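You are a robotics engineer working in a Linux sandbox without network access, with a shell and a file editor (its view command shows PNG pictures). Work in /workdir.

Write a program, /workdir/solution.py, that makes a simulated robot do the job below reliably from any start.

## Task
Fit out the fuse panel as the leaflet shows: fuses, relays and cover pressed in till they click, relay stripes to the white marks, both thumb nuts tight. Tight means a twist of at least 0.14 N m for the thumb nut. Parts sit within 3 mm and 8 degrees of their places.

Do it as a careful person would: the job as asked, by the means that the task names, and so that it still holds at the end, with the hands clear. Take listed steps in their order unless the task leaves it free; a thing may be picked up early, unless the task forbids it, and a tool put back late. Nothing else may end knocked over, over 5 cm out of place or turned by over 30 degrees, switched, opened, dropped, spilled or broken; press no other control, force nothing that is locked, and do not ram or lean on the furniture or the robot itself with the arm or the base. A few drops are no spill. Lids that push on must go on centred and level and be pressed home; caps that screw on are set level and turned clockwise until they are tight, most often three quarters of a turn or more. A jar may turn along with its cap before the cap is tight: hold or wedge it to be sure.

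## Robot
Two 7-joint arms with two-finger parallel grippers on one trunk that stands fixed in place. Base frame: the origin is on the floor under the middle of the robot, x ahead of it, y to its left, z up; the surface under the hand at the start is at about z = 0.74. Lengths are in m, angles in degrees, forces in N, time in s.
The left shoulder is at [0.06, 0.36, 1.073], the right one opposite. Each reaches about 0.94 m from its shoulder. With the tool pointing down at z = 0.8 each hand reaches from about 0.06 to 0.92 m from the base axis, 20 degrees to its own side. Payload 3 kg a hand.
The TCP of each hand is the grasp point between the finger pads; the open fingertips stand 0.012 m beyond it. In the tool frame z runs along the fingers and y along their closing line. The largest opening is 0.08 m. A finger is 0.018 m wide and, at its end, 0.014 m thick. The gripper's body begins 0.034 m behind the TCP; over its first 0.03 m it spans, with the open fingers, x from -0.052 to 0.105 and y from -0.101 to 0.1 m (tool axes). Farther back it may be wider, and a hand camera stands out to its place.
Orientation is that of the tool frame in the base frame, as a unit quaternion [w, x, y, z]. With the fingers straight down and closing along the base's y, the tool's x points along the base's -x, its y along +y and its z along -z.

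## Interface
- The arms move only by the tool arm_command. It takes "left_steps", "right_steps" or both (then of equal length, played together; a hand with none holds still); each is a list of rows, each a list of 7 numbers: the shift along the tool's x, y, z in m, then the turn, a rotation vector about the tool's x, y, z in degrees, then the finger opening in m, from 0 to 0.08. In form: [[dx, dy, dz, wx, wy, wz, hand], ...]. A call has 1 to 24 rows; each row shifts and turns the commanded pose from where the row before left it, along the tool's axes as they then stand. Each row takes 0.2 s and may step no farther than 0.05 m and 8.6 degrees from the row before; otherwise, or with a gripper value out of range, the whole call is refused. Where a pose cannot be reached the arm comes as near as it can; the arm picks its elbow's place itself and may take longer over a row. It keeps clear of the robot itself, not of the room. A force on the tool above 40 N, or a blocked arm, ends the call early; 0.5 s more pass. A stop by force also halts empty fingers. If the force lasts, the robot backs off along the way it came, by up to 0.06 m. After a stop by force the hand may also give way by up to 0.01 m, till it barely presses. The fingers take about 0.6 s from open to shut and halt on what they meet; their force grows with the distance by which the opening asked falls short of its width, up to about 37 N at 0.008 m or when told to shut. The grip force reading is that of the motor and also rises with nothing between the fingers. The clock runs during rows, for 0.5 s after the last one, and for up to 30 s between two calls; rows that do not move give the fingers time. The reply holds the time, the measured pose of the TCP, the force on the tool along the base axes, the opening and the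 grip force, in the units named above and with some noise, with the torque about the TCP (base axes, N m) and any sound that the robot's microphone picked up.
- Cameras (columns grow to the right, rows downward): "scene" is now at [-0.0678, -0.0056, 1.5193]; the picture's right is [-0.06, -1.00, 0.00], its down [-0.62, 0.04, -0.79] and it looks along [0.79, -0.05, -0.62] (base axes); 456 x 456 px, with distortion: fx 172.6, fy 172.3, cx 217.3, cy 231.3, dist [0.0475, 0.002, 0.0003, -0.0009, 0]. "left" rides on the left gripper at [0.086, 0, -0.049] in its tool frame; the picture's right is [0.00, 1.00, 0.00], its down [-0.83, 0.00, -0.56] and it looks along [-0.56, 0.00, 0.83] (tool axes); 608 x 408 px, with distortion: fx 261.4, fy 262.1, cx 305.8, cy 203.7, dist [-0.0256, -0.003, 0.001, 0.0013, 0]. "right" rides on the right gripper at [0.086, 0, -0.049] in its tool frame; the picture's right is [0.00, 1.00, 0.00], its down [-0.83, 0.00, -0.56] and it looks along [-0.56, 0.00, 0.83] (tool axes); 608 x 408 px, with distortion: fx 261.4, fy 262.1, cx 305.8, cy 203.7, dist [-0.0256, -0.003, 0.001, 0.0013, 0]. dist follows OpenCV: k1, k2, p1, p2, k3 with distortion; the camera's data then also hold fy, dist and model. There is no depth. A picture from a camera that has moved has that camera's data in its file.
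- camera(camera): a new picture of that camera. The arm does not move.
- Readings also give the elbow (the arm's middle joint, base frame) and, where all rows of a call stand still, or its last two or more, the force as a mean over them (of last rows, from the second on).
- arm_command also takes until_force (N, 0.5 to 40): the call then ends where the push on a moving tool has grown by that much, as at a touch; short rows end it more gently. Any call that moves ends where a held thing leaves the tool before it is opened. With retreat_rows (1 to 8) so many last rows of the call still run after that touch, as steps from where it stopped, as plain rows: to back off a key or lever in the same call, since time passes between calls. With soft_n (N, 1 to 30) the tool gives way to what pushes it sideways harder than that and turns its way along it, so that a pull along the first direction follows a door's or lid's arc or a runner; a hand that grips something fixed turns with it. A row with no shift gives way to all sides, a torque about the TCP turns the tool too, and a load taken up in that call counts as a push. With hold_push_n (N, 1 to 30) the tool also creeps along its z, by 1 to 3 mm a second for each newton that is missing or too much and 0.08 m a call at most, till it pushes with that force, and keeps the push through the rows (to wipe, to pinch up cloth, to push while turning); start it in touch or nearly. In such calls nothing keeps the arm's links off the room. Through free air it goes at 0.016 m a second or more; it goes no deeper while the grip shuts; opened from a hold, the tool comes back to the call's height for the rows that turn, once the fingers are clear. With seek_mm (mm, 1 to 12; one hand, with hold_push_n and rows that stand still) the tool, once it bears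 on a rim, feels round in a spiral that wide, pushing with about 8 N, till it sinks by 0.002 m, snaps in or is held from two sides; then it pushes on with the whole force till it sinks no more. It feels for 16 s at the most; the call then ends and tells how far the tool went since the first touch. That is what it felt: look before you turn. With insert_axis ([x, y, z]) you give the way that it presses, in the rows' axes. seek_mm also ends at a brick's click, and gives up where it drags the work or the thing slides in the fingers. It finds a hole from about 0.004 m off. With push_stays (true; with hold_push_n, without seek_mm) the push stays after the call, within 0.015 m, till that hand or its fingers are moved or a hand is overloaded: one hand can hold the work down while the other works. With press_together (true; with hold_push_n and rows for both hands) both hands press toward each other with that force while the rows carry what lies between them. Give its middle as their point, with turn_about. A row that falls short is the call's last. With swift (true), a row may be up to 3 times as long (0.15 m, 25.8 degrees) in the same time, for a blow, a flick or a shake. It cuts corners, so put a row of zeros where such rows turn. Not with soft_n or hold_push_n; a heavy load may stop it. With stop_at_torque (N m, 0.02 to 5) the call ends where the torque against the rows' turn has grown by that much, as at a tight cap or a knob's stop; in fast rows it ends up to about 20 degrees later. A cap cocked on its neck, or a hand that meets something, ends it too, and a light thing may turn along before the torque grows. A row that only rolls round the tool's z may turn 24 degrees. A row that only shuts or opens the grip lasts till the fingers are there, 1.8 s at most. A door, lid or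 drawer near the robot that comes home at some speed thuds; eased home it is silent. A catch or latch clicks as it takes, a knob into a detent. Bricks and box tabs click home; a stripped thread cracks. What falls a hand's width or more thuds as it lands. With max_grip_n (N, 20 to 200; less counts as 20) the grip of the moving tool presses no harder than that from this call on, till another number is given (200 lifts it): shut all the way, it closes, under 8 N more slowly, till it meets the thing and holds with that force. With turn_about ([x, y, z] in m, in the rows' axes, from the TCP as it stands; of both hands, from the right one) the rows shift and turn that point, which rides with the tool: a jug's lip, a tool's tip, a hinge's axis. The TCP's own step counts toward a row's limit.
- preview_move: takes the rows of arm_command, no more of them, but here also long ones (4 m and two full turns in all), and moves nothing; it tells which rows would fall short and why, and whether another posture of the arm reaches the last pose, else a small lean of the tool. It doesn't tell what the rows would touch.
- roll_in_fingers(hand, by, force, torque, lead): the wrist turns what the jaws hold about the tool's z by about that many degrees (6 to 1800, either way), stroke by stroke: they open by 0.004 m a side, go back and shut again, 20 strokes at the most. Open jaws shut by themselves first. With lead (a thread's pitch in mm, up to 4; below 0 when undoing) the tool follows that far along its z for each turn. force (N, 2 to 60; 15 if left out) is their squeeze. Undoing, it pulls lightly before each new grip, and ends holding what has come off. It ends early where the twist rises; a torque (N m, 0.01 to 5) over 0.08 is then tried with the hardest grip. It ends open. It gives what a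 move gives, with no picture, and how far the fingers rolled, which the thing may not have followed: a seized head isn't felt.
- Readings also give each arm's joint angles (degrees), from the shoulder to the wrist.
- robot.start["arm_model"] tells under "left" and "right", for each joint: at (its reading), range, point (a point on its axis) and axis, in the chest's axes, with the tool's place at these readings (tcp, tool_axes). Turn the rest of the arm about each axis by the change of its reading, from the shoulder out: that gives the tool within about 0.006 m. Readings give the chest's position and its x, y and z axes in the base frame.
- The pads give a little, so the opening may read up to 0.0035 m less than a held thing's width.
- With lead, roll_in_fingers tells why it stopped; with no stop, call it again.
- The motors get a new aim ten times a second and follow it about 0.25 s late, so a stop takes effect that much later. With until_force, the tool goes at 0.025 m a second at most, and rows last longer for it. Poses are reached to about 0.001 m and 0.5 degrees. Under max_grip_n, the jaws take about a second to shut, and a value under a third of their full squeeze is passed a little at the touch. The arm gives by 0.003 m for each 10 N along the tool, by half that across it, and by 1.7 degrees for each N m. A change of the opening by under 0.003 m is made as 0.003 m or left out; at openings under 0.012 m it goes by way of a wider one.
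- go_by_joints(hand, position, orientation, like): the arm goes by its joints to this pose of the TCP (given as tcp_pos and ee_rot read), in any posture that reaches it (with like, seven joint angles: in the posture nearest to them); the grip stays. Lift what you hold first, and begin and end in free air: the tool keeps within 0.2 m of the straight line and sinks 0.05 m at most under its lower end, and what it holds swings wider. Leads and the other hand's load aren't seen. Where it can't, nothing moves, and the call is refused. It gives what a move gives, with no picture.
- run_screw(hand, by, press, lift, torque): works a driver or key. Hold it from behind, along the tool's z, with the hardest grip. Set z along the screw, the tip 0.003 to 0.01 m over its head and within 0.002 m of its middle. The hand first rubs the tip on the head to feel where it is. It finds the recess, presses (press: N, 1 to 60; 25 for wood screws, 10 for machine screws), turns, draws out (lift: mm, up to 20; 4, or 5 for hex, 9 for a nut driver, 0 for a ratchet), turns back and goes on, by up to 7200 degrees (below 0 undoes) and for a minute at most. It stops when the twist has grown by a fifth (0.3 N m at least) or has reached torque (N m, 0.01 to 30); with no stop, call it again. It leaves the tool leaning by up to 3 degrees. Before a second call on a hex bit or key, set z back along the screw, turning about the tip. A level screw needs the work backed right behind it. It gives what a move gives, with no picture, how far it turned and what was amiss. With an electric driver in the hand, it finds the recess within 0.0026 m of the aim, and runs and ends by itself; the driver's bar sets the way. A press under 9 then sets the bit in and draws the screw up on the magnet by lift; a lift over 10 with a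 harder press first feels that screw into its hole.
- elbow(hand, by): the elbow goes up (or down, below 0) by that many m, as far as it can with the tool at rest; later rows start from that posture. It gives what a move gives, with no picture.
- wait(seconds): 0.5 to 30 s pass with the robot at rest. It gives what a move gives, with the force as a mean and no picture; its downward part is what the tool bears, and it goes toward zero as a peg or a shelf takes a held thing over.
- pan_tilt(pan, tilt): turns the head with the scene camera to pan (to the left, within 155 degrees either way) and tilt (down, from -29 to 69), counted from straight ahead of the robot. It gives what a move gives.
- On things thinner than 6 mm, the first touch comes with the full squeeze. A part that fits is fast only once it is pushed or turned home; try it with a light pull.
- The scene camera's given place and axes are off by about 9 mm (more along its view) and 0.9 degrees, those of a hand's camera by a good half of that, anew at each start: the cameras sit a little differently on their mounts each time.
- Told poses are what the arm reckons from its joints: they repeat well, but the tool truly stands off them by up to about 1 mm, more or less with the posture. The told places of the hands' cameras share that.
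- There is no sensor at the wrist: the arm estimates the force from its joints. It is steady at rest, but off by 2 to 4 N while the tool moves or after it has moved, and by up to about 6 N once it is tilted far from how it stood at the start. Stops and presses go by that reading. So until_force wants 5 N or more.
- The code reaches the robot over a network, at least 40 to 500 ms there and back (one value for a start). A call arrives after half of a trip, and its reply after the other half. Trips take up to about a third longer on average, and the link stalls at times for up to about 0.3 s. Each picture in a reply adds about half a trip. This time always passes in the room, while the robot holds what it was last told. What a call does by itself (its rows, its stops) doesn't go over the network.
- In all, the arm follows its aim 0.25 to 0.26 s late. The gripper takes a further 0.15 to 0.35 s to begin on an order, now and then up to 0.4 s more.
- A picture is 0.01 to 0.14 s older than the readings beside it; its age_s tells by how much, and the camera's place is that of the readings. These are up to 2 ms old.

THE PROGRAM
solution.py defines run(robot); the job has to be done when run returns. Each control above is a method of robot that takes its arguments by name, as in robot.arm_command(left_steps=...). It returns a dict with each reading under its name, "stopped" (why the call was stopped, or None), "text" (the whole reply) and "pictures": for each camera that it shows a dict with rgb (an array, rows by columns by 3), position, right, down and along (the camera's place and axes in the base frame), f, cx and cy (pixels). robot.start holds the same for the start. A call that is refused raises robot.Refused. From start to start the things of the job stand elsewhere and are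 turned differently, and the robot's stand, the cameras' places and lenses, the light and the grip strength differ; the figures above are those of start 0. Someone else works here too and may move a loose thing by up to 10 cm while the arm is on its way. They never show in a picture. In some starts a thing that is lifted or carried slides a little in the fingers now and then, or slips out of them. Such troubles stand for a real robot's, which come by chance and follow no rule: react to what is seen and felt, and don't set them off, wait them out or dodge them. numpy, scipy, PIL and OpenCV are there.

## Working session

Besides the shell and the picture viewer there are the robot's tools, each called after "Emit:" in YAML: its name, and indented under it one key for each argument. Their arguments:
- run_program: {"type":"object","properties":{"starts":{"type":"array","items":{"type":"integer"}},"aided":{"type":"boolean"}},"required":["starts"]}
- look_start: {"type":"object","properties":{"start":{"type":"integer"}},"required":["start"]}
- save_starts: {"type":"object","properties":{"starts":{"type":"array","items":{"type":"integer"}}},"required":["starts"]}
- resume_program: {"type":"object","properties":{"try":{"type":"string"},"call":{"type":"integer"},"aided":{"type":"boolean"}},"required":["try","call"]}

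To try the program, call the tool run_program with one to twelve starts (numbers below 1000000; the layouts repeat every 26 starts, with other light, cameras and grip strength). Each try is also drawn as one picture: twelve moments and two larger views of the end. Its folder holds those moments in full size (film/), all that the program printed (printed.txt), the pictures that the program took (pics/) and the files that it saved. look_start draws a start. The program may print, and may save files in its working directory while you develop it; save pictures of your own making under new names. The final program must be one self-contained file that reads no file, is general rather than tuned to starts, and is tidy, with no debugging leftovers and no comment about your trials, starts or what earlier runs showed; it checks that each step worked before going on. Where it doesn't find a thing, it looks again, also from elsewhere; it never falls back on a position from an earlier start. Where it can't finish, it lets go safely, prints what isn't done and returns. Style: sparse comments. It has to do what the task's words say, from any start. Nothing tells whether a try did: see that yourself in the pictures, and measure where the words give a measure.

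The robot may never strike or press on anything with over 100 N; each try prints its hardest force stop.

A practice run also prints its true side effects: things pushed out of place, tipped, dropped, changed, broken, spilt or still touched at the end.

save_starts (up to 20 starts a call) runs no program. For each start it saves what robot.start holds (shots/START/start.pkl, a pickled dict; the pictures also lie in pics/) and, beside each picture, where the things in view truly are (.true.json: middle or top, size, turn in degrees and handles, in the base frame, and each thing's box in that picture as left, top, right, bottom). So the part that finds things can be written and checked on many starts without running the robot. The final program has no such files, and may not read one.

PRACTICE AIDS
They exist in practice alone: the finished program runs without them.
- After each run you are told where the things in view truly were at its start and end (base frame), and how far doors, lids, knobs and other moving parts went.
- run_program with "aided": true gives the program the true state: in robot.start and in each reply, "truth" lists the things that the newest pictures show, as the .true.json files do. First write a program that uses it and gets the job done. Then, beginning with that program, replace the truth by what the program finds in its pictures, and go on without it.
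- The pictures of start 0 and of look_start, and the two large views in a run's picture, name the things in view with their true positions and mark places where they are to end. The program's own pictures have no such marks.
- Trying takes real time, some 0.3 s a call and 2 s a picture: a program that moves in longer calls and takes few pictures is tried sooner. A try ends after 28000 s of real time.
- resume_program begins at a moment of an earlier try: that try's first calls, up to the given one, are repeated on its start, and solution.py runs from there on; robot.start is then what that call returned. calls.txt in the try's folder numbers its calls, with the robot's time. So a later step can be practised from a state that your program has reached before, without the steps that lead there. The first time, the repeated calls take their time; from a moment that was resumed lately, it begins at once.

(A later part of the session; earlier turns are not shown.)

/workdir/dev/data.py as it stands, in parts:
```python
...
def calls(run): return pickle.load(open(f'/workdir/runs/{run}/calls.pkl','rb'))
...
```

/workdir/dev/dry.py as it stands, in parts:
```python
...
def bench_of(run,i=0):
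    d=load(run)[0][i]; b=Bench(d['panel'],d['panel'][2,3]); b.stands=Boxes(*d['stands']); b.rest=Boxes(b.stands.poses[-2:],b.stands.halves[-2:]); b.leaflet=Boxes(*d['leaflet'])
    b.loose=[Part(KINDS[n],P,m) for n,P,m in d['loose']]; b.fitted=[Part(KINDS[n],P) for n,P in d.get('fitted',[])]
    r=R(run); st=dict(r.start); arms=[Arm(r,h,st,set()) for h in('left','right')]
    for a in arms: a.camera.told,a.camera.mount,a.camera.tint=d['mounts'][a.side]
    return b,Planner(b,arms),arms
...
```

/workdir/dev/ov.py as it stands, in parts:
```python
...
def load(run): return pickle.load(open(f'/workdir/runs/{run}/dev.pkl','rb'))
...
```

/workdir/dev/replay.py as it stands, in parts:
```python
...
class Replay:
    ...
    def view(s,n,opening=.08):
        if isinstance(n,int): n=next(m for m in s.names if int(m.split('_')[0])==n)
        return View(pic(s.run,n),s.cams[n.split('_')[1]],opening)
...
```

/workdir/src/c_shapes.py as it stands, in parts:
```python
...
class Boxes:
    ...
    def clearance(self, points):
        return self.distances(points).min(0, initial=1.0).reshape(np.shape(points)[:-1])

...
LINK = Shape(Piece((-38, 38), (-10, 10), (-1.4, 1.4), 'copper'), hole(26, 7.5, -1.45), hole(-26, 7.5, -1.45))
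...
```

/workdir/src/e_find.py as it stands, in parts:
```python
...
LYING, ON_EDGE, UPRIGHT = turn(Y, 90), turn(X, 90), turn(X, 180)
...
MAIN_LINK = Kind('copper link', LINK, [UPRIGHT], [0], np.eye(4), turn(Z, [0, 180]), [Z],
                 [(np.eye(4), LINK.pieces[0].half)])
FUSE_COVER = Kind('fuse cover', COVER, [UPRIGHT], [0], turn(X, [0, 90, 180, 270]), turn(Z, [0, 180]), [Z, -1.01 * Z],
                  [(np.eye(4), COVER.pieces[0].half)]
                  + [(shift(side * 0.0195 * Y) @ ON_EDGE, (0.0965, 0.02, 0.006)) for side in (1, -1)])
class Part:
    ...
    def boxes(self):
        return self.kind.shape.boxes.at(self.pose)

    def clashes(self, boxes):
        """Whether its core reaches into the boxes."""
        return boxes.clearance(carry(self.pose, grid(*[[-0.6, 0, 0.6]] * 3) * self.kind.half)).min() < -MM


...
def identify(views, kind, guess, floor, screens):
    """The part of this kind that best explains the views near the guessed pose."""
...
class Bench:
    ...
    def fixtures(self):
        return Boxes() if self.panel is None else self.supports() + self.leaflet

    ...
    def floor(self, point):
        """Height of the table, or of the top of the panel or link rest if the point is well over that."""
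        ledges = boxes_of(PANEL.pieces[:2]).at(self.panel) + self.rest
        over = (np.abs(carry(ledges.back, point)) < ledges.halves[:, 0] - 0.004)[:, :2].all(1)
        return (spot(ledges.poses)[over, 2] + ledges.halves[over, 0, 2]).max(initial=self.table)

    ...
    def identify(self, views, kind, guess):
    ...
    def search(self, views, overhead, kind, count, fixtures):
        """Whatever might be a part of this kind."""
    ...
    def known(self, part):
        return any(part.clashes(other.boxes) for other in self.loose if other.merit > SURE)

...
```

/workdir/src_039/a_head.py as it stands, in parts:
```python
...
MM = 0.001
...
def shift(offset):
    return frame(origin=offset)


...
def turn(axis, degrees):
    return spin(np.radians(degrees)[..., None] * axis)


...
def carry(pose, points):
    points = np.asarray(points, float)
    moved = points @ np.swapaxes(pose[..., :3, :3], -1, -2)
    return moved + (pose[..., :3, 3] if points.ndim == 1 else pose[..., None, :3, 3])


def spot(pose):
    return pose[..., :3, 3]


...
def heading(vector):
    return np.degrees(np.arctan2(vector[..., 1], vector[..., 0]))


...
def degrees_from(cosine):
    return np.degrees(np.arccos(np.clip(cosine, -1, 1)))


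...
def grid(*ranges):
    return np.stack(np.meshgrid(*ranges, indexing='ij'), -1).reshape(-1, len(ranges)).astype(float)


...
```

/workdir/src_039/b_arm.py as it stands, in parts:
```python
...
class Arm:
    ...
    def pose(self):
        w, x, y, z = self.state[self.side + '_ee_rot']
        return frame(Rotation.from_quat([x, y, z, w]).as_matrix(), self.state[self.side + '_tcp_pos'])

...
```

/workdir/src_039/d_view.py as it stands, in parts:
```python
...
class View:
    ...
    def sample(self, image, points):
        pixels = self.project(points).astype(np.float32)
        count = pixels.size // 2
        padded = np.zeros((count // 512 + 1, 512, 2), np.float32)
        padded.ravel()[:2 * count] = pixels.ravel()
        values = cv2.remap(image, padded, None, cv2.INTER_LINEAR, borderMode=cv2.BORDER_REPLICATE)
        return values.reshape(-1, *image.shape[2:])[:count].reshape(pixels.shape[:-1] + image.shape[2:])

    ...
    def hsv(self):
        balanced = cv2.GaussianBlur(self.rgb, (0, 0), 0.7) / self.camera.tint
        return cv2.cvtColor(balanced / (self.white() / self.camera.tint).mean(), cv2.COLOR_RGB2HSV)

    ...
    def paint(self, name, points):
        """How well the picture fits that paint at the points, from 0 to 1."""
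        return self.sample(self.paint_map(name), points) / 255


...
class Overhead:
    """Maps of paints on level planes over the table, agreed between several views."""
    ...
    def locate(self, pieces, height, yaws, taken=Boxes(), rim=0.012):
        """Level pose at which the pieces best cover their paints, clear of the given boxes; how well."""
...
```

View /workdir/tmp/o.png

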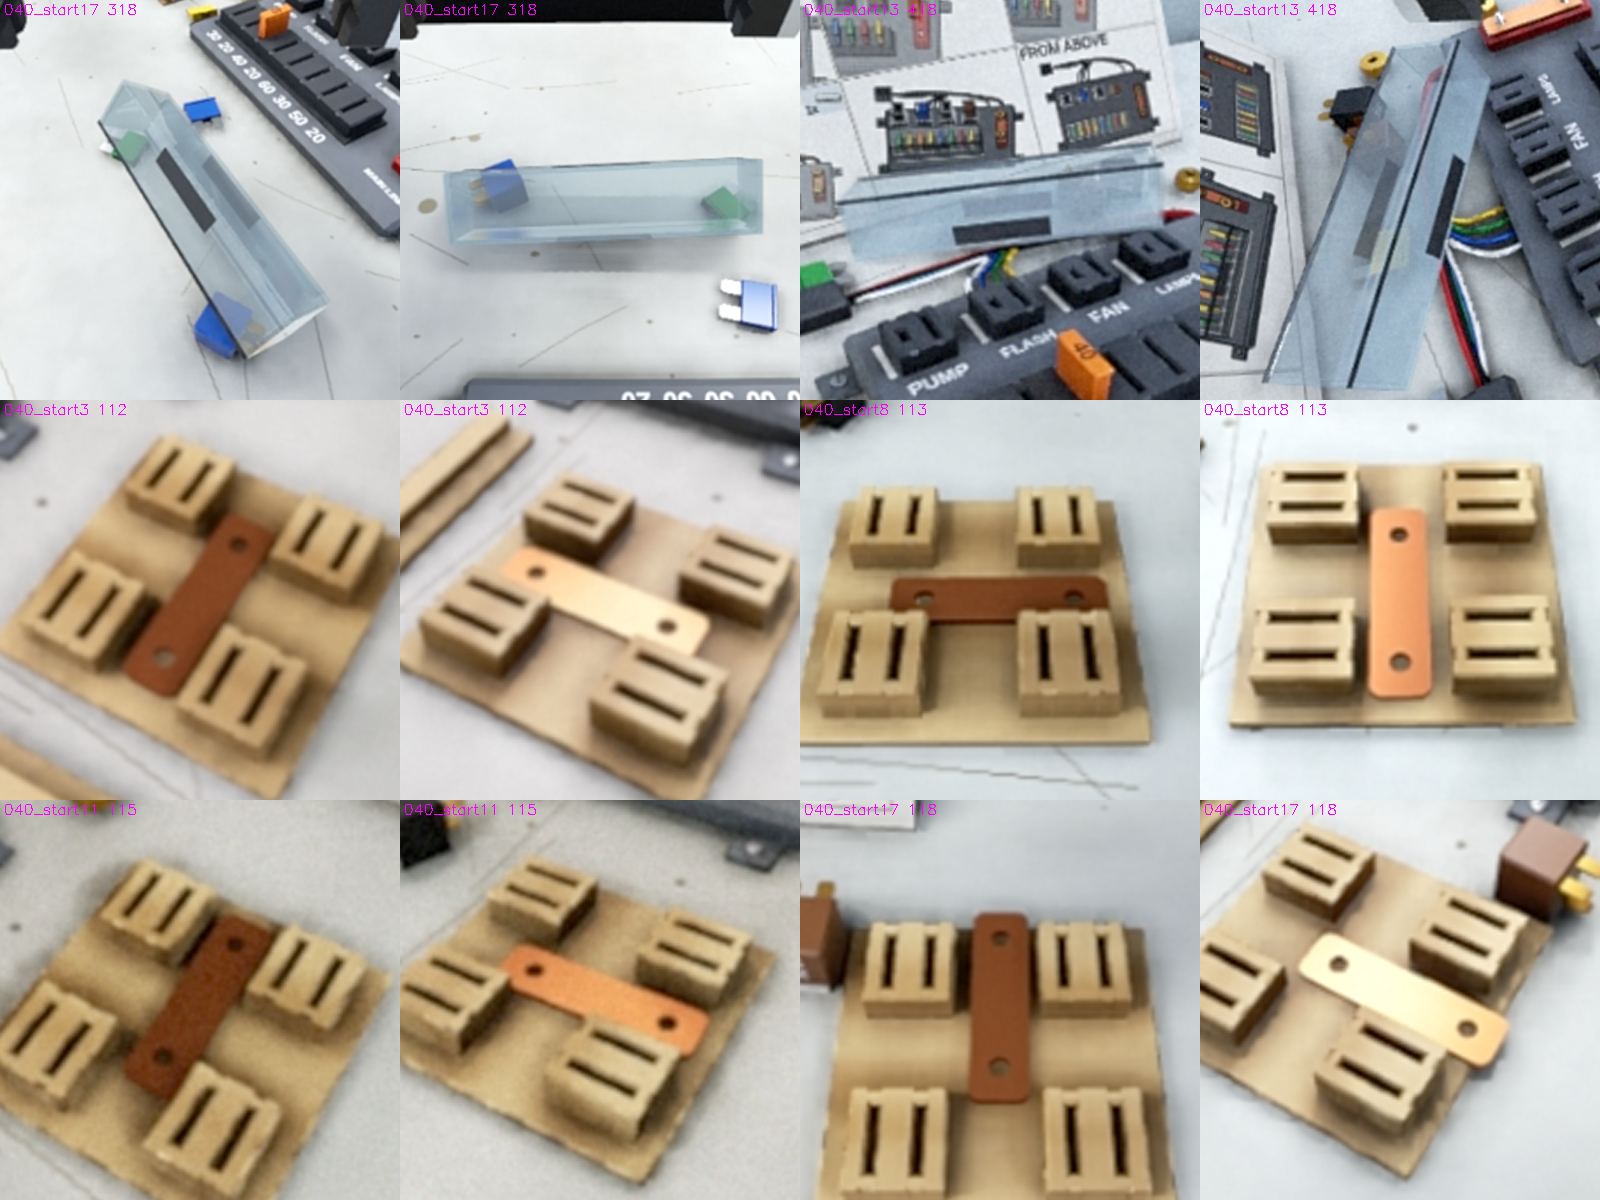

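```bash
cd /workdir; cat > dev/t35.py <<'E'
from dry import *
for run,d,k,p,yaw,R in (('17',318,FUSE_COVER,[.479,-.019,.775],91,UPRIGHT),('13',418,FUSE_COVER,[.788,.01,.776],58,np.eye(4)),('3',112,MAIN_LINK,[.689,-.266,.745],90,UPRIGHT),('8',113,MAIN_LINK,[.694,-.324,.745],0,UPRIGHT),('11',115,MAIN_LINK,[.705,-.216,.745],0,UPRIGHT),('17',118,MAIN_LINK,[.717,-.216,.745],0,UPRIGHT),('20',112,MAIN_LINK,[.679,-.315,.745],0,UPRIGHT)):
    run='040_start'+run; S,V=load(run); cs=calls(run); b=bench_of(run,max([0]+[i for i,s in enumerate(S) if s['call']<=d]))[0]; b.loose=[q for q in b.loose if q.kind is not k]
    views=[view(run,n,S) for n in [c['n'] for c in cs[d:] if 'n' in c][:2]]
    t=[t for c in cs[d:d+12] if c['call']=='camera' for t in c.get('truth',[]) if t['name']==k.name]
    if t and k is MAIN_LINK: yaw=t[0]['yaw']
    P=shift(p)@turn(Z,yaw)@R; raw=identify(views,k,P,b.floor(spot(P)),b.fixtures()); q=b.identify(views,k,P)
    print(run,k.name,'from truth: raw %.2f final %.2f'%(raw.merit,q.merit),np.round(spot(q.pose)*1e3,1),'tilt %.0f'%degrees_from(-q.pose[2,2]),'known',b.known(q),'stands',q.clashes(b.stands),'leaflet',(b.leaflet.clearance(spot(q.boxes.poses))*1e3).round(0))
    oh=Overhead(views,b.table,b.leaflet,centre=spot(P),half=(.2,.2))
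    if k is MAIN_LINK:
        print('    guesses',[(np.round(spot(g)*1e3).tolist(),round(heading(g[:3,0])),round(float(r),2)) for g,r in [oh.locate(LINK.pieces[:1],h,range(-90,90,8),rim=.007) for h in(.0155,.0015,.031,.0055)]],'yaw',yaw)
        print('    paint',[v.paint('copper',carry(P,grid([-15,0,15],[-5,5],[-1.4])*MM)).mean().round(2) for v in views],[np.round(v.sample(v.hsv(),carry(P,grid([-15,0,15],[-5,5],[-1.4])*MM)).mean(0),2) for v in views],'beside',[np.round(v.sample(v.hsv(),carry(P,grid([-5,0,5],[-22,22],[1.4])*MM)).mean(0),2) for v in views])
    print('    search',[(round(s.merit,2),np.round(spot(s.pose)*1e3).tolist()) for s in b.search(views,oh,k,1,b.fixtures())])
E
dev/py dev/t35.py
```

```text
040_start17 fuse cover from truth: raw 0.76 final -1.00 [478.6 -18.7 775.2] tilt 40 known False stands False leaflet [329. 305. 322. 343. 358.]
    search [(np.float64(-1.0), [479.0, -19.0, 775.0]), (np.float64(-1.0), [478.0, 7.0, 777.0]), (np.float64(-1.0), [479.0, -19.0, 775.0])]
040_start13 fuse cover from truth: raw 1.30 final 1.30 [788.9   8.1 774.5] tilt 169 known False stands False leaflet [71. 89. 95. 51. 61.]
    search [(np.float64(0.42), [803.0, 6.0, 765.0]), (np.float64(-0.02), [754.0, -8.0, 804.0]), (np.float64(-0.15), [806.0, 40.0, 760.0])]
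040_start3 copper link from truth: raw 0.00 final -1.00 [ 681.8 -255.7  741.5] tilt 0 known False stands True leaflet [137. 137. 138.]
    guesses [([683.0, -269.0, 756.0], -2, 0.36), ([680.0, -266.0, 742.0], -2, 0.26), ([677.0, -275.0, 771.0], -2, 0.42), ([680.0, -266.0, 746.0], -2, 0.29)] yaw 90.0
    paint [np.float64(0.55), np.float64(0.14)] [array([28.34,  0.62,  0.7 ], dtype=float32), array([33.16,  0.33,  0.92], dtype=float32)] beside [array([19.27,  0.8 ,  0.52], dtype=float32), array([35.84,  0.35,  1.18], dtype=float32)]
    search [(np.float64(0.18), [683.0, -268.0, 750.0]), (np.int64(-1), [680.0, -270.0, 741.0]), (np.float64(0.16), [671.0, -274.0, 767.0])]
040_start8 copper link from truth: raw 0.03 final -1.00 [ 702.3 -319.9  745.9] tilt 8 known False stands True leaflet [158. 183. 133.]
    guesses [([694.0, -330.0, 756.0], -90, 0.45), ([694.0, -324.0, 742.0], -90, 0.45), ([694.0, -339.0, 771.0], -90, 0.44), ([694.0, -324.0, 746.0], -90, 0.55)] yaw -180.0
    paint [np.float64(0.65), np.float64(0.51)] [array([27.71,  0.67,  0.63], dtype=float32), array([28.59,  0.51,  0.85], dtype=float32)] beside [array([21.37,  0.78,  0.53], dtype=float32), array([22.22,  0.64,  0.94], dtype=float32)]
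    search [(np.float64(1.18), [693.0, -323.0, 746.0])]
040_start11 copper link from truth: raw 0.00 final -1.00 [ 705.  -220.4  741.7] tilt 0 known False stands True leaflet [123. 116. 129.]
    guesses [([699.0, -219.0, 756.0], -2, 0.54), ([708.0, -213.0, 742.0], 6, 0.49), ([690.0, -225.0, 771.0], -2, 0.46), ([708.0, -216.0, 746.0], -2, 0.55)] yaw -88.0
    paint [np.float64(0.49), np.float64(0.47)] [array([29.14,  0.69,  0.55], dtype=float32), array([31.63,  0.58,  0.86], dtype=float32)] beside [array([19.46,  0.9 ,  0.4 ], dtype=float32), array([25.06,  0.68,  1.02], dtype=float32)]
    search [(np.int64(-1), [705.0, -216.0, 745.0]), (np.int64(-1), [710.0, -216.0, 745.0]), (np.float64(0.67), [697.0, -220.0, 757.0])]
040_start17 copper link from truth: raw 0.00 final -1.00 [ 721.2 -216.   741.1] tilt 0 known False stands True leaflet [83. 97. 75.]
    guesses [([708.0, -216.0, 755.0], -2, 0.29), ([720.0, -216.0, 741.0], -2, 0.26), ([696.0, -216.0, 771.0], -2, 0.42), ([717.0, -216.0, 745.0], -2, 0.24)] yaw -90.0
    paint [np.float64(0.63), np.float64(0.35)] [array([26.41,  0.73,  0.47], dtype=float32), array([35.79,  0.47,  0.7 ], dtype=float32)] beside [array([19.56,  0.82,  0.53], dtype=float32), array([44.52,  0.31,  1.15], dtype=float32)]
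    search [(np.int64(-1), [718.0, -221.0, 741.0]), (np.float64(0.08), [716.0, -216.0, 746.0]), (np.int64(-1), [696.0, -217.0, 741.0])]
040_start20 copper link from truth: raw 0.17 final -1.00 [ 676.8 -313.5  744.8] tilt 6 known False stands True leaflet [190. 186. 198.]
    guesses [([673.0, -315.0, 755.0], -2, 0.41), ([679.0, -315.0, 741.0], -2, 0.4), ([661.0, -315.0, 770.0], -2, 0.33), ([676.0, -315.0, 745.0], -2, 0.45)] yaw 87.0
    paint [np.float64(0.65), np.float64(0.6)] [array([27.75,  0.74,  0.52], dtype=float32), array([25.24,  0.65,  0.69], dtype=float32)] beside [array([19.9 ,  0.87,  0.48], dtype=float32), array([25.31,  0.63,  1.  ], dtype=float32)]
    search [(np.int64(-1), [679.0, -315.0, 745.0]), (np.int64(-1), [679.0, -315.0, 745.0]), (np.int64(-1), [670.0, -317.0, 741.0])]
```

```bash
cd /workdir; ls; wc -l src/*.py
```

```text
dev
final_026.py
final_033.py
final_036.py
pics
runs
shots
solution.py
src
src_022
src_025
src_026
src_033
src_036
src_039
start0
tmp
   104 src/a_head.py
   158 src/b_arm.py
   241 src/c_shapes.py
   363 src/d_view.py
   313 src/e_find.py
   364 src/f_plan.py
   538 src/g_job.py
  2081 total
```

```bash
cd /workdir; cat src/e_find.py
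```

```text
# ---------------------------------------------------------------- finding parts

CUBE = frame(Rotation.create_group('O').as_matrix())
LYING, ON_EDGE, UPRIGHT = turn(Y, 90), turn(X, 90), turn(X, 180)
LEVEL = np.array([0.01, 0.01, 0.004, 4, 4, 25])
RESTING = np.array([0.01, 0.01, 0.0003, 0.2, 0.2, 25])
FREE = np.array([0.01, 0.01, 0.01, 20, 20, 25])
STEADY = np.array([0.0005, 0.0003, 0.0005, 0.3, 0.5, 0.3])
SLIDING = np.array([0.005, 0.0003, 0.004, 0.4, 10, 0.4])
DOUBTFUL, LIKELY, SURE = 0.25, 0.4, 0.65


class Kind:
    """A sort of part.

    rests, yaws: the ways it can lie. twins: turns that leave its body looking alike.
    alike: turns that leave it fitting. downs: its axes that may point down when it is put aside;
    the longer one is preferred.
    grips: frames with y along a line that the jaws can close on, and the half size of what they meet.
    """

    def __init__(self, name, shape, rests, yaws, twins, alike, downs, grips):
        self.name, self.family, self.shape = name, name.split()[-1], shape
        self.twins, self.alike = np.reshape(twins, (-1, 4, 4)), np.reshape(alike, (-1, 4, 4))
        self.downs, self.grips = np.array(downs), [(face, np.array(half)) for face, half in grips]
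        self.body = shape if self.family in ('nut', 'cover') else Shape(shape.pieces[0], pitch=5)
        self.paint, self.half = shape.pieces[0].paint.split()[-1], shape.pieces[0].half
        self.rests = np.array([turn(Z, yaw) @ rest for rest in rests for yaw in yaws])
        self.off_centre = -0.022 if self.family == 'cover' else 0  # keeps its end in the camera's view
        self.usual = {'fuse': 1.15, 'relay': 0.7, 'nut': 0.75, 'link': 0.55, 'cover': 0.65}[self.family]
        self.height = -carry(rests[0], shape.corners)[:, 2].min()


def plug_grips(shape):
    x, y, z = shape.pieces[0].half
    return [(np.eye(4), (x, y, z)), (turn(Z, 90), (y, x, z)), (ON_EDGE, (x, z, y))]


def fuse(colour):
    shape = fuse_shape('shaded ' + colour if 'shaded ' + colour in PAINTS else colour)
    return Kind(colour + ' fuse', shape, [LYING, ON_EDGE, UPRIGHT], range(0, 180, 30), turn(X, [0, 90, 180, 270]),
                turn(Z, [0, 180]), [X, -X],
                plug_grips(shape) + [(shift(5.9 * MM * Z) @ ON_EDGE, (0.0022, 0.0169, 0.0077))])


def relay(colour):
    shape = relay_shape('glossy black' if colour == 'black' else colour)
    kind = Kind(colour + ' relay', shape, [LYING, turn(Y, 65), turn(Y, 115)], np.arange(0, 180, 22.5), CUBE,
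                np.eye(4), [X, -X, Y, -Y], plug_grips(shape))
    if colour == 'black':  # among dark things only its blades and stripe give it away
        shape.areas[shape.face_owner > 0] *= 3
        kind.body, kind.usual, kind.rests = shape, 1.0, np.vstack([kind.rests, turn(Z, 180) @ kind.rests])
    return kind


FUSES = {colour: fuse(colour) for colour in ('green', 'yellow', 'orange', 'blue', 'red')}
RELAYS = {colour: relay(colour) for colour in ('black', 'blue', 'brown')}
THUMB_NUT = Kind('thumb nut', NUT, [UPRIGHT, LYING, turn(Y, 45)], range(0, 360, 30), turn(X, [0, 180]),
                 turn(Z, np.arange(0, 360, 20)), [Z],
                 [(turn(Z, yaw), (0.006, 0.0102, 0.0045)) for yaw in range(0, 180, 20)]
                 + [(shift(2 * MM * Z) @ ON_EDGE, (0.006, 0.0065, 0.006))])
MAIN_LINK = Kind('copper link', LINK, [UPRIGHT], [0], np.eye(4), turn(Z, [0, 180]), [Z],
                 [(np.eye(4), LINK.pieces[0].half)])
FUSE_COVER = Kind('fuse cover', COVER, [UPRIGHT], [0], turn(X, [0, 90, 180, 270]), turn(Z, [0, 180]), [Z, -1.01 * Z],
                  [(np.eye(4), COVER.pieces[0].half)]
                  + [(shift(side * 0.0195 * Y) @ ON_EDGE, (0.0965, 0.02, 0.006)) for side in (1, -1)])


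class Part:
    """A part on the table; or, with the width that it is gripped by, in the frame of the tool that holds it."""

    def __init__(self, kind, pose, merit=0.0, width=0.0):
        self.kind, self.pose, self.merit, self.width = kind, pose, merit, width

    @property
    def boxes(self):
        return self.kind.shape.boxes.at(self.pose)

    def clashes(self, boxes):
        """Whether its core reaches into the boxes."""
        return boxes.clearance(carry(self.pose, grid(*[[-0.6, 0, 0.6]] * 3) * self.kind.half)).min() < -MM


def best_views(views, point, screens, count=4):
    ring = point + grid([-0.008, 0.008], [-0.008, 0.008], [0.003])
    worth = [view.sees(ring, screens).mean() ** 2 * unit(spot(view.pose) - point)[2] / view.grain(point)
             for view in views]
    return [views[i] for i in np.argsort(worth)[::-1][:count] if worth[i] > 0.25 * max(worth)]


def focus(views, kind, paint, point, floor, screens):
    """The point near this one at which the paint gathers in all the views."""
    points = grid(point[0] + span(0.015, 0.003), point[1] + span(0.015, 0.003),
                  np.arange(floor + kind.height, max(floor + kind.height + 0.031, point[2] + 0.006), 0.003))
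    ball = grid(*[span(0.0081, 0.004)] * 2, [0])
    ball = ball[length(ball) < 0.01]
    agreement = -2 * (points[:, 2] - floor) - 0.5 * ramp(screens.clearance(points) / kind.half.min(), 0.8, 0)
    for view in views:
        cloud = points[:, None] + 1.4 * ball @ view.pose[:3, :3].T
        agreement += view.paint(paint, cloud).mean(1) / len(views)
    return points[agreement.argmax()]


def laid_flat(poses, shape, floor):
    """The poses tipped onto their lowest face and set on the floor."""
    axes = poses[np.arange(len(poses)), :3, np.abs(poses[:, 2, :3]).argmax(1)]
    lean = np.cross(axes * np.sign(axes[:, 2:]), Z)
    poses = frame((spin(unit(lean) * np.arcsin(length(lean))[:, None]) @ poses)[:, :3, :3], spot(poses))
    return shift((floor - carry(poses, shape.corners)[..., 2].min(1))[:, None] * Z) @ poses


def refine(views, kind, poses, slack, screens, floor):
    """Fit the body, then choose between the turns that leave it looking alike and fit the whole."""
    def fitted(shape, poses, reaches, count):
        if slack is RESTING:
            poses = laid_flat(poses, shape, floor)
        poses = poses[np.argsort(-rate(views, shape, poses, screens))[:count]]
        poses = align(views, shape, poses, slack, np.array(reaches) * MM, screens, floor=floor)
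        merits = rate(views, shape, poses, screens)
        merits -= 0.1 * (kind is FUSE_COVER) * (poses[:, 2, 2] > -0.7)  # in doubt, it is the right way up
        return Part(kind, poses[merits.argmax()], merits.max() / kind.usual)

    return fitted(kind.shape, fitted(kind.body, poses, [5, 4, 3, 2, 1.5], 6).pose @ kind.twins, [3, 2, 1.5, 1], 5)


def roam(views, guess, floor, screens):
    """The cover's poses that fit best among chance variants of the guess: slid along, tipped and rolled."""
    def best(shape, poses, reaches, count):
        poses = align(views, shape, poses, FREE, np.array(reaches) * MM, screens, floor=floor)
        return poses[np.argsort(-rate(views, shape, poses, screens))[:count]]

    chance, poses = np.random.default_rng(0), shift(np.outer([0, 0.006, 0.012], Z)) @ guess
    for spread in (1, 0.6, 0.3):
        steps = spread * chance.normal(size=(100, 6)) * [0.022, 0.007, 0.007, 0.35, 0.14, 0.07]
        tries = best(GLASS, np.resize(poses, (100, 4, 4)) @ shift(steps[:, :3]) @ spin(steps[:, 3:]), [7, 5, 3], 12)
        poses = best(COVER, np.vstack([poses, *tries[:, None] @ FUSE_COVER.twins]), [3, 2], 6)
    return poses


def identify(views, kind, guess, floor, screens):
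    """The part of this kind that best explains the views near the guessed pose."""
    screens = screens.near(spot(guess), 0.12)
    views = best_views(views, spot(guess), screens)
    if not views:
        return Part(kind, guess, -1)
    if kind is FUSE_COVER:
        poses = roam(views, guess, floor, screens)
    else:
        if kind is MAIN_LINK:
            poses = shift(grid([-4, 0, 4], [-4, 0, 4], [0]) * MM) @ guess
        else:
            paints = {kind.paint, kind.shape.paints[0]}
            centres = [focus(views, kind, paint, spot(guess), floor, screens) for paint in paints]
            poses = np.vstack([*shift(np.unique(centres, axis=0))[:, None] @ kind.rests, guess[None]])
        poses = align(views, kind.body, poses, LEVEL, np.array([6, 5, 4]) * MM, screens, floor=floor)
        poses = poses[np.argsort(-rate(views, kind.body, poses, screens))[:6]]
    flat = refine(views, kind, poses, RESTING, screens, floor)
    leaning = refine(views, kind, poses, FREE, screens, floor)
    propped = screens.clearance(carry(leaning.pose, kind.shape.points)).min() < 3 * MM
    leaning.merit -= 0.08 if propped else 0.22
    return max(flat, leaning, key=lambda part: part.merit)


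def follow(view, part, screens, handicap):
    """The part as one more view shows it, at the height it is known to have; None if it has left its place."""
    shape, screens = part.kind.shape, screens.near(spot(part.pose), 0.12)
    pose = align([view], shape, part.pose, [0.002, 0.002, 0.0003, 1, 1, 2], np.array([2.5, 2, 1.5, 1]) * MM, screens)
    merit = rate([view], shape, pose, screens)[0] / part.kind.usual + handicap
    shown = view.sees(carry(part.pose, shape.face_points), screens).mean()
    return Part(part.kind, pose[0], merit) if merit > 0.3 * part.merit * shown - 0.05 else None


def find_held(view, load, trust):
    """The load's pose in the tool's frame; it counts as having slid if that fits the view better by the trust."""
    def fitted(poses, slack, reaches):
        return align([view], shape, poses, slack, np.array(reaches) * MM, axes=view.tool)

    shape, expected = load.kind.shape, view.tool @ load.pose
    slid = view.tool @ shift(grid([-5, 0, 5], [0], [-4, 0, 4]) * MM) @ load.pose
    slid = fitted(slid, SLIDING, [3, 2.5, 2, 1.5])
    slid = slid[np.argsort(-rate([view], shape, slid))[:2]]
    if load.kind.family == 'relay':
        slid = np.vstack([slid[0] @ CUBE, slid[1] @ turn(Z, [0, 90, 180, 270])])
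    poses = np.vstack([fitted(expected, STEADY, [2.5, 2, 1.5, 1, 0.7]), fitted(slid, SLIDING, [1.5, 1, 0.7, 0.7])])
    merits = rate([view], shape, poses) / load.kind.usual
    merits[1:] -= trust + 0.008 * np.minimum(degrees_from(poses[1:, :3, 2] @ expected[:3, 2]), 15)
    return Part(load.kind, inverse(view.tool) @ poses[merits.argmax()], merits.max(), load.width)


def brightness(views, points):
    seen = np.array([view.frames(points) for view in views])
    light = np.array([view.sample(view.hsv(), points)[..., 2] for view in views])
    return ((light * seen).sum(0) + 0.07) / (seen.sum(0) + 0.1)


def find_leaflet(views, panel):
    """By its two dark drawings, then by where its print lies still between the views."""
    patches = [grid([0], np.r_[-178:-90:20], [30, 45, 60]), grid([0], np.r_[-35:50:20], [30, 45, 60]),
               np.vstack([grid([0], [-198, -78, -62, 72], [25, 45, 65]), grid([0], np.r_[-180:50:40], [9])])]
    poses = panel @ shift(grid(0.23 + span(0.1, 0.007), span(0.3, 0.007), [0]))
    levels = [brightness(views, carry(poses @ SLOPE, patch * MM)).mean(1) for patch in patches]
    steps = grid(span(0.018, 0.002), [0], span(8, 1))
    poses = poses[(levels[2] - np.maximum(*levels[:2])).argmax()] @ shift(steps * X) @ turn(Z, steps[:, 2])
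    points = carry(poses @ SLOPE, grid([0], np.r_[-195:195:5], np.r_[15:150:6]) * MM)
    prints = np.array([view.sample(view.rgb[..., 1] - cv2.blur(view.rgb[..., 1], (15, 15)), points)
                       * view.frames(points) for view in views])
    pose = poses[((prints.sum(0) ** 2).sum(1) / (prints ** 2).sum((0, 2))).argmax()]
    spots = grid([0], np.r_[-202:74:2], np.r_[15:80:3]) * MM
    ink = ramp(brightness(views, carry(pose @ SLOPE, spots)), 0.6, 0.4) + 1e-9
    return pose @ shift(np.clip(ink @ spots[:, 1] / ink.sum() + 0.0685, -0.008, 0.008) * Y)


class Bench:
    """What is known of the things on the table."""

    def __init__(self, panel, table):
        self.panel, self.table = panel, table
        self.stands, self.rest, self.leaflet = Boxes(), Boxes(), Boxes()
        self.loose, self.fitted = [], []

    def supports(self):
        return sum((part.boxes for part in self.fitted), (PANEL.boxes + LOOM).at(self.panel) + self.stands)

    def fixtures(self):
        return Boxes() if self.panel is None else self.supports() + self.leaflet

    def obstacles(self, without=None):
        return sum((part.boxes for part in self.loose if part is not without), self.fixtures())

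    def floor(self, point):
        """Height of the table, or of the top of the panel or link rest if the point is well over that."""
        ledges = boxes_of(PANEL.pieces[:2]).at(self.panel) + self.rest
        over = (np.abs(carry(ledges.back, point)) < ledges.halves[:, 0] - 0.004)[:, :2].all(1)
        return (spot(ledges.poses)[over, 2] + ledges.halves[over, 0, 2]).max(initial=self.table)

    def raised(self, part):
        return self.floor(spot(part.pose)) > self.table

    def handicap(self, part):
        """The merit that a black or clear part loses by lying on the dark panel."""
        return self.raised(part) * {'black': 0.2, 'glass': 0.3 * bool(self.fitted)}.get(part.kind.paint, 0)

    def identify(self, views, kind, guess):
        fixtures = self.fixtures()
        part = identify(views, kind, guess, self.floor(spot(guess)), fixtures)
        centre, solids = spot(part.pose), boxes_of([PANEL.pieces[0], PANEL.pieces[-1]]).at(self.panel)
        props = sum((other.boxes for other in self.loose if other.kind is not kind), self.supports())
        afloat = centre[2] > self.table + 0.03 and props.clearance(centre) > max(0.03, kind.half[0])
        buried = kind is not FUSE_COVER and (fixtures.clearance(centre) < -2 * MM
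                                             or any(part.clashes(other.boxes) for other in self.fitted))
        if (afloat or buried or part.clashes(self.stands)
                or (solids + self.leaflet).clearance(spot(part.boxes.poses)).min() < -2.5 * MM):
            part.merit = -1
        if kind.family == 'fuse' and (kind.paint != 'red' or LOOM.at(self.panel).clearance(centre) > 0.012):
            part.merit /= 0.65 + 0.35 * ramp(abs(part.pose[2, 0]), 0.2, 0.7)  # on its edge or end it shows less
        part.merit += self.handicap(part)
        if boxes_of([p for p in PANEL.pieces if p.paint == kind.paint]).at(self.panel).clearance(centre) < 0.012:
            part.merit -= 0.45
        return part

    def find_stands(self, views):
        overhead, self.stands = Overhead(views, self.table), Boxes()
        self.leaflet = LEAFLET.at(find_leaflet(views, self.panel))
        for shape in (FUSE_RACK, RELAY_RACK, LINK_REST):
            pose, _ = overhead.locate(shape.pieces[:1], 0, range(-90, 90, 5), self.fixtures())
            pose = align(best_views(views, spot(pose) + 0.02 * Z, Boxes()), shape, pose,
                         [0.01, 0.01, 1e-4, 0.01, 0.01, 5], np.array([6, 4, 2, 2]) * MM)[0]
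            self.stands += shape.boxes.at(pose)
        self.rest = LINK_REST.boxes.at(pose)

    def search(self, views, overhead, kind, count, fixtures):
        """Whatever might be a part of this kind."""
        parts = []
        if kind is FUSE_COVER:
            for height in (0.025, 0.025, 0.06):
                guess = overhead.locate(GLASS.pieces, height - 0.02, range(-90, 90, 5), fixtures)[0]
                parts.append(self.identify(views, kind, guess @ shift(0.015 * Z) @ UPRIGHT))
                fixtures += GLASS.boxes.at(guess)
            return parts
        if kind is MAIN_LINK:
            guesses = [overhead.locate(LINK.pieces[:1], height, range(-90, 90, 8), rim=0.007)[0]
                       for height in (0.0155, 0.0015, 0.031)]
        else:
            decoys = sum(part.kind.paint == kind.paint for part in self.fitted)
            levels = [(0.008, 4), (0.028, 2), (0.048, 1 + decoys)] + [(0.064, decoys)] * bool(self.fitted)
            guesses = [shift(point) for height, spare in levels
                       for point in overhead.blobs(kind.paint, height, fixtures)[:count + spare]]
        for guess in guesses:
            if all(length((spot(guess) - spot(part.pose))[:2]) > 0.02 for part in parts if part.merit > 0.7):
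                parts.append(self.identify(views, kind, guess @ UPRIGHT))
        return parts

    def take_stock(self, views, wanted):
        """Find the wanted parts afresh; where two are seen in one place, the surer one counts."""
        overhead, fixtures = Overhead(views, self.table, self.leaflet), self.fixtures()
        found = [part for kind, count in collections.Counter(wanted).items()
                 for part in self.search(views, overhead, kind, count, fixtures)]
        found += [Part(part.kind, part.pose, min(part.merit, LIKELY)) for part in self.loose]
        self.loose = []
        for part in sorted(found, key=lambda part: -part.merit):
            if part.merit > DOUBTFUL and not any(part.clashes(other.boxes) for other in self.loose):
                if part.merit > SURE or len(self.of_kind(part.kind)) < wanted.count(part.kind):
                    self.loose.append(part)

    def known(self, part):
        return any(part.clashes(other.boxes) for other in self.loose if other.merit > SURE)

    def forget(self, part):
        self.loose = [other for other in self.loose if other is not part]

    def of_kind(self, kind):
        return [part for part in self.loose if part.kind is kind]
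```

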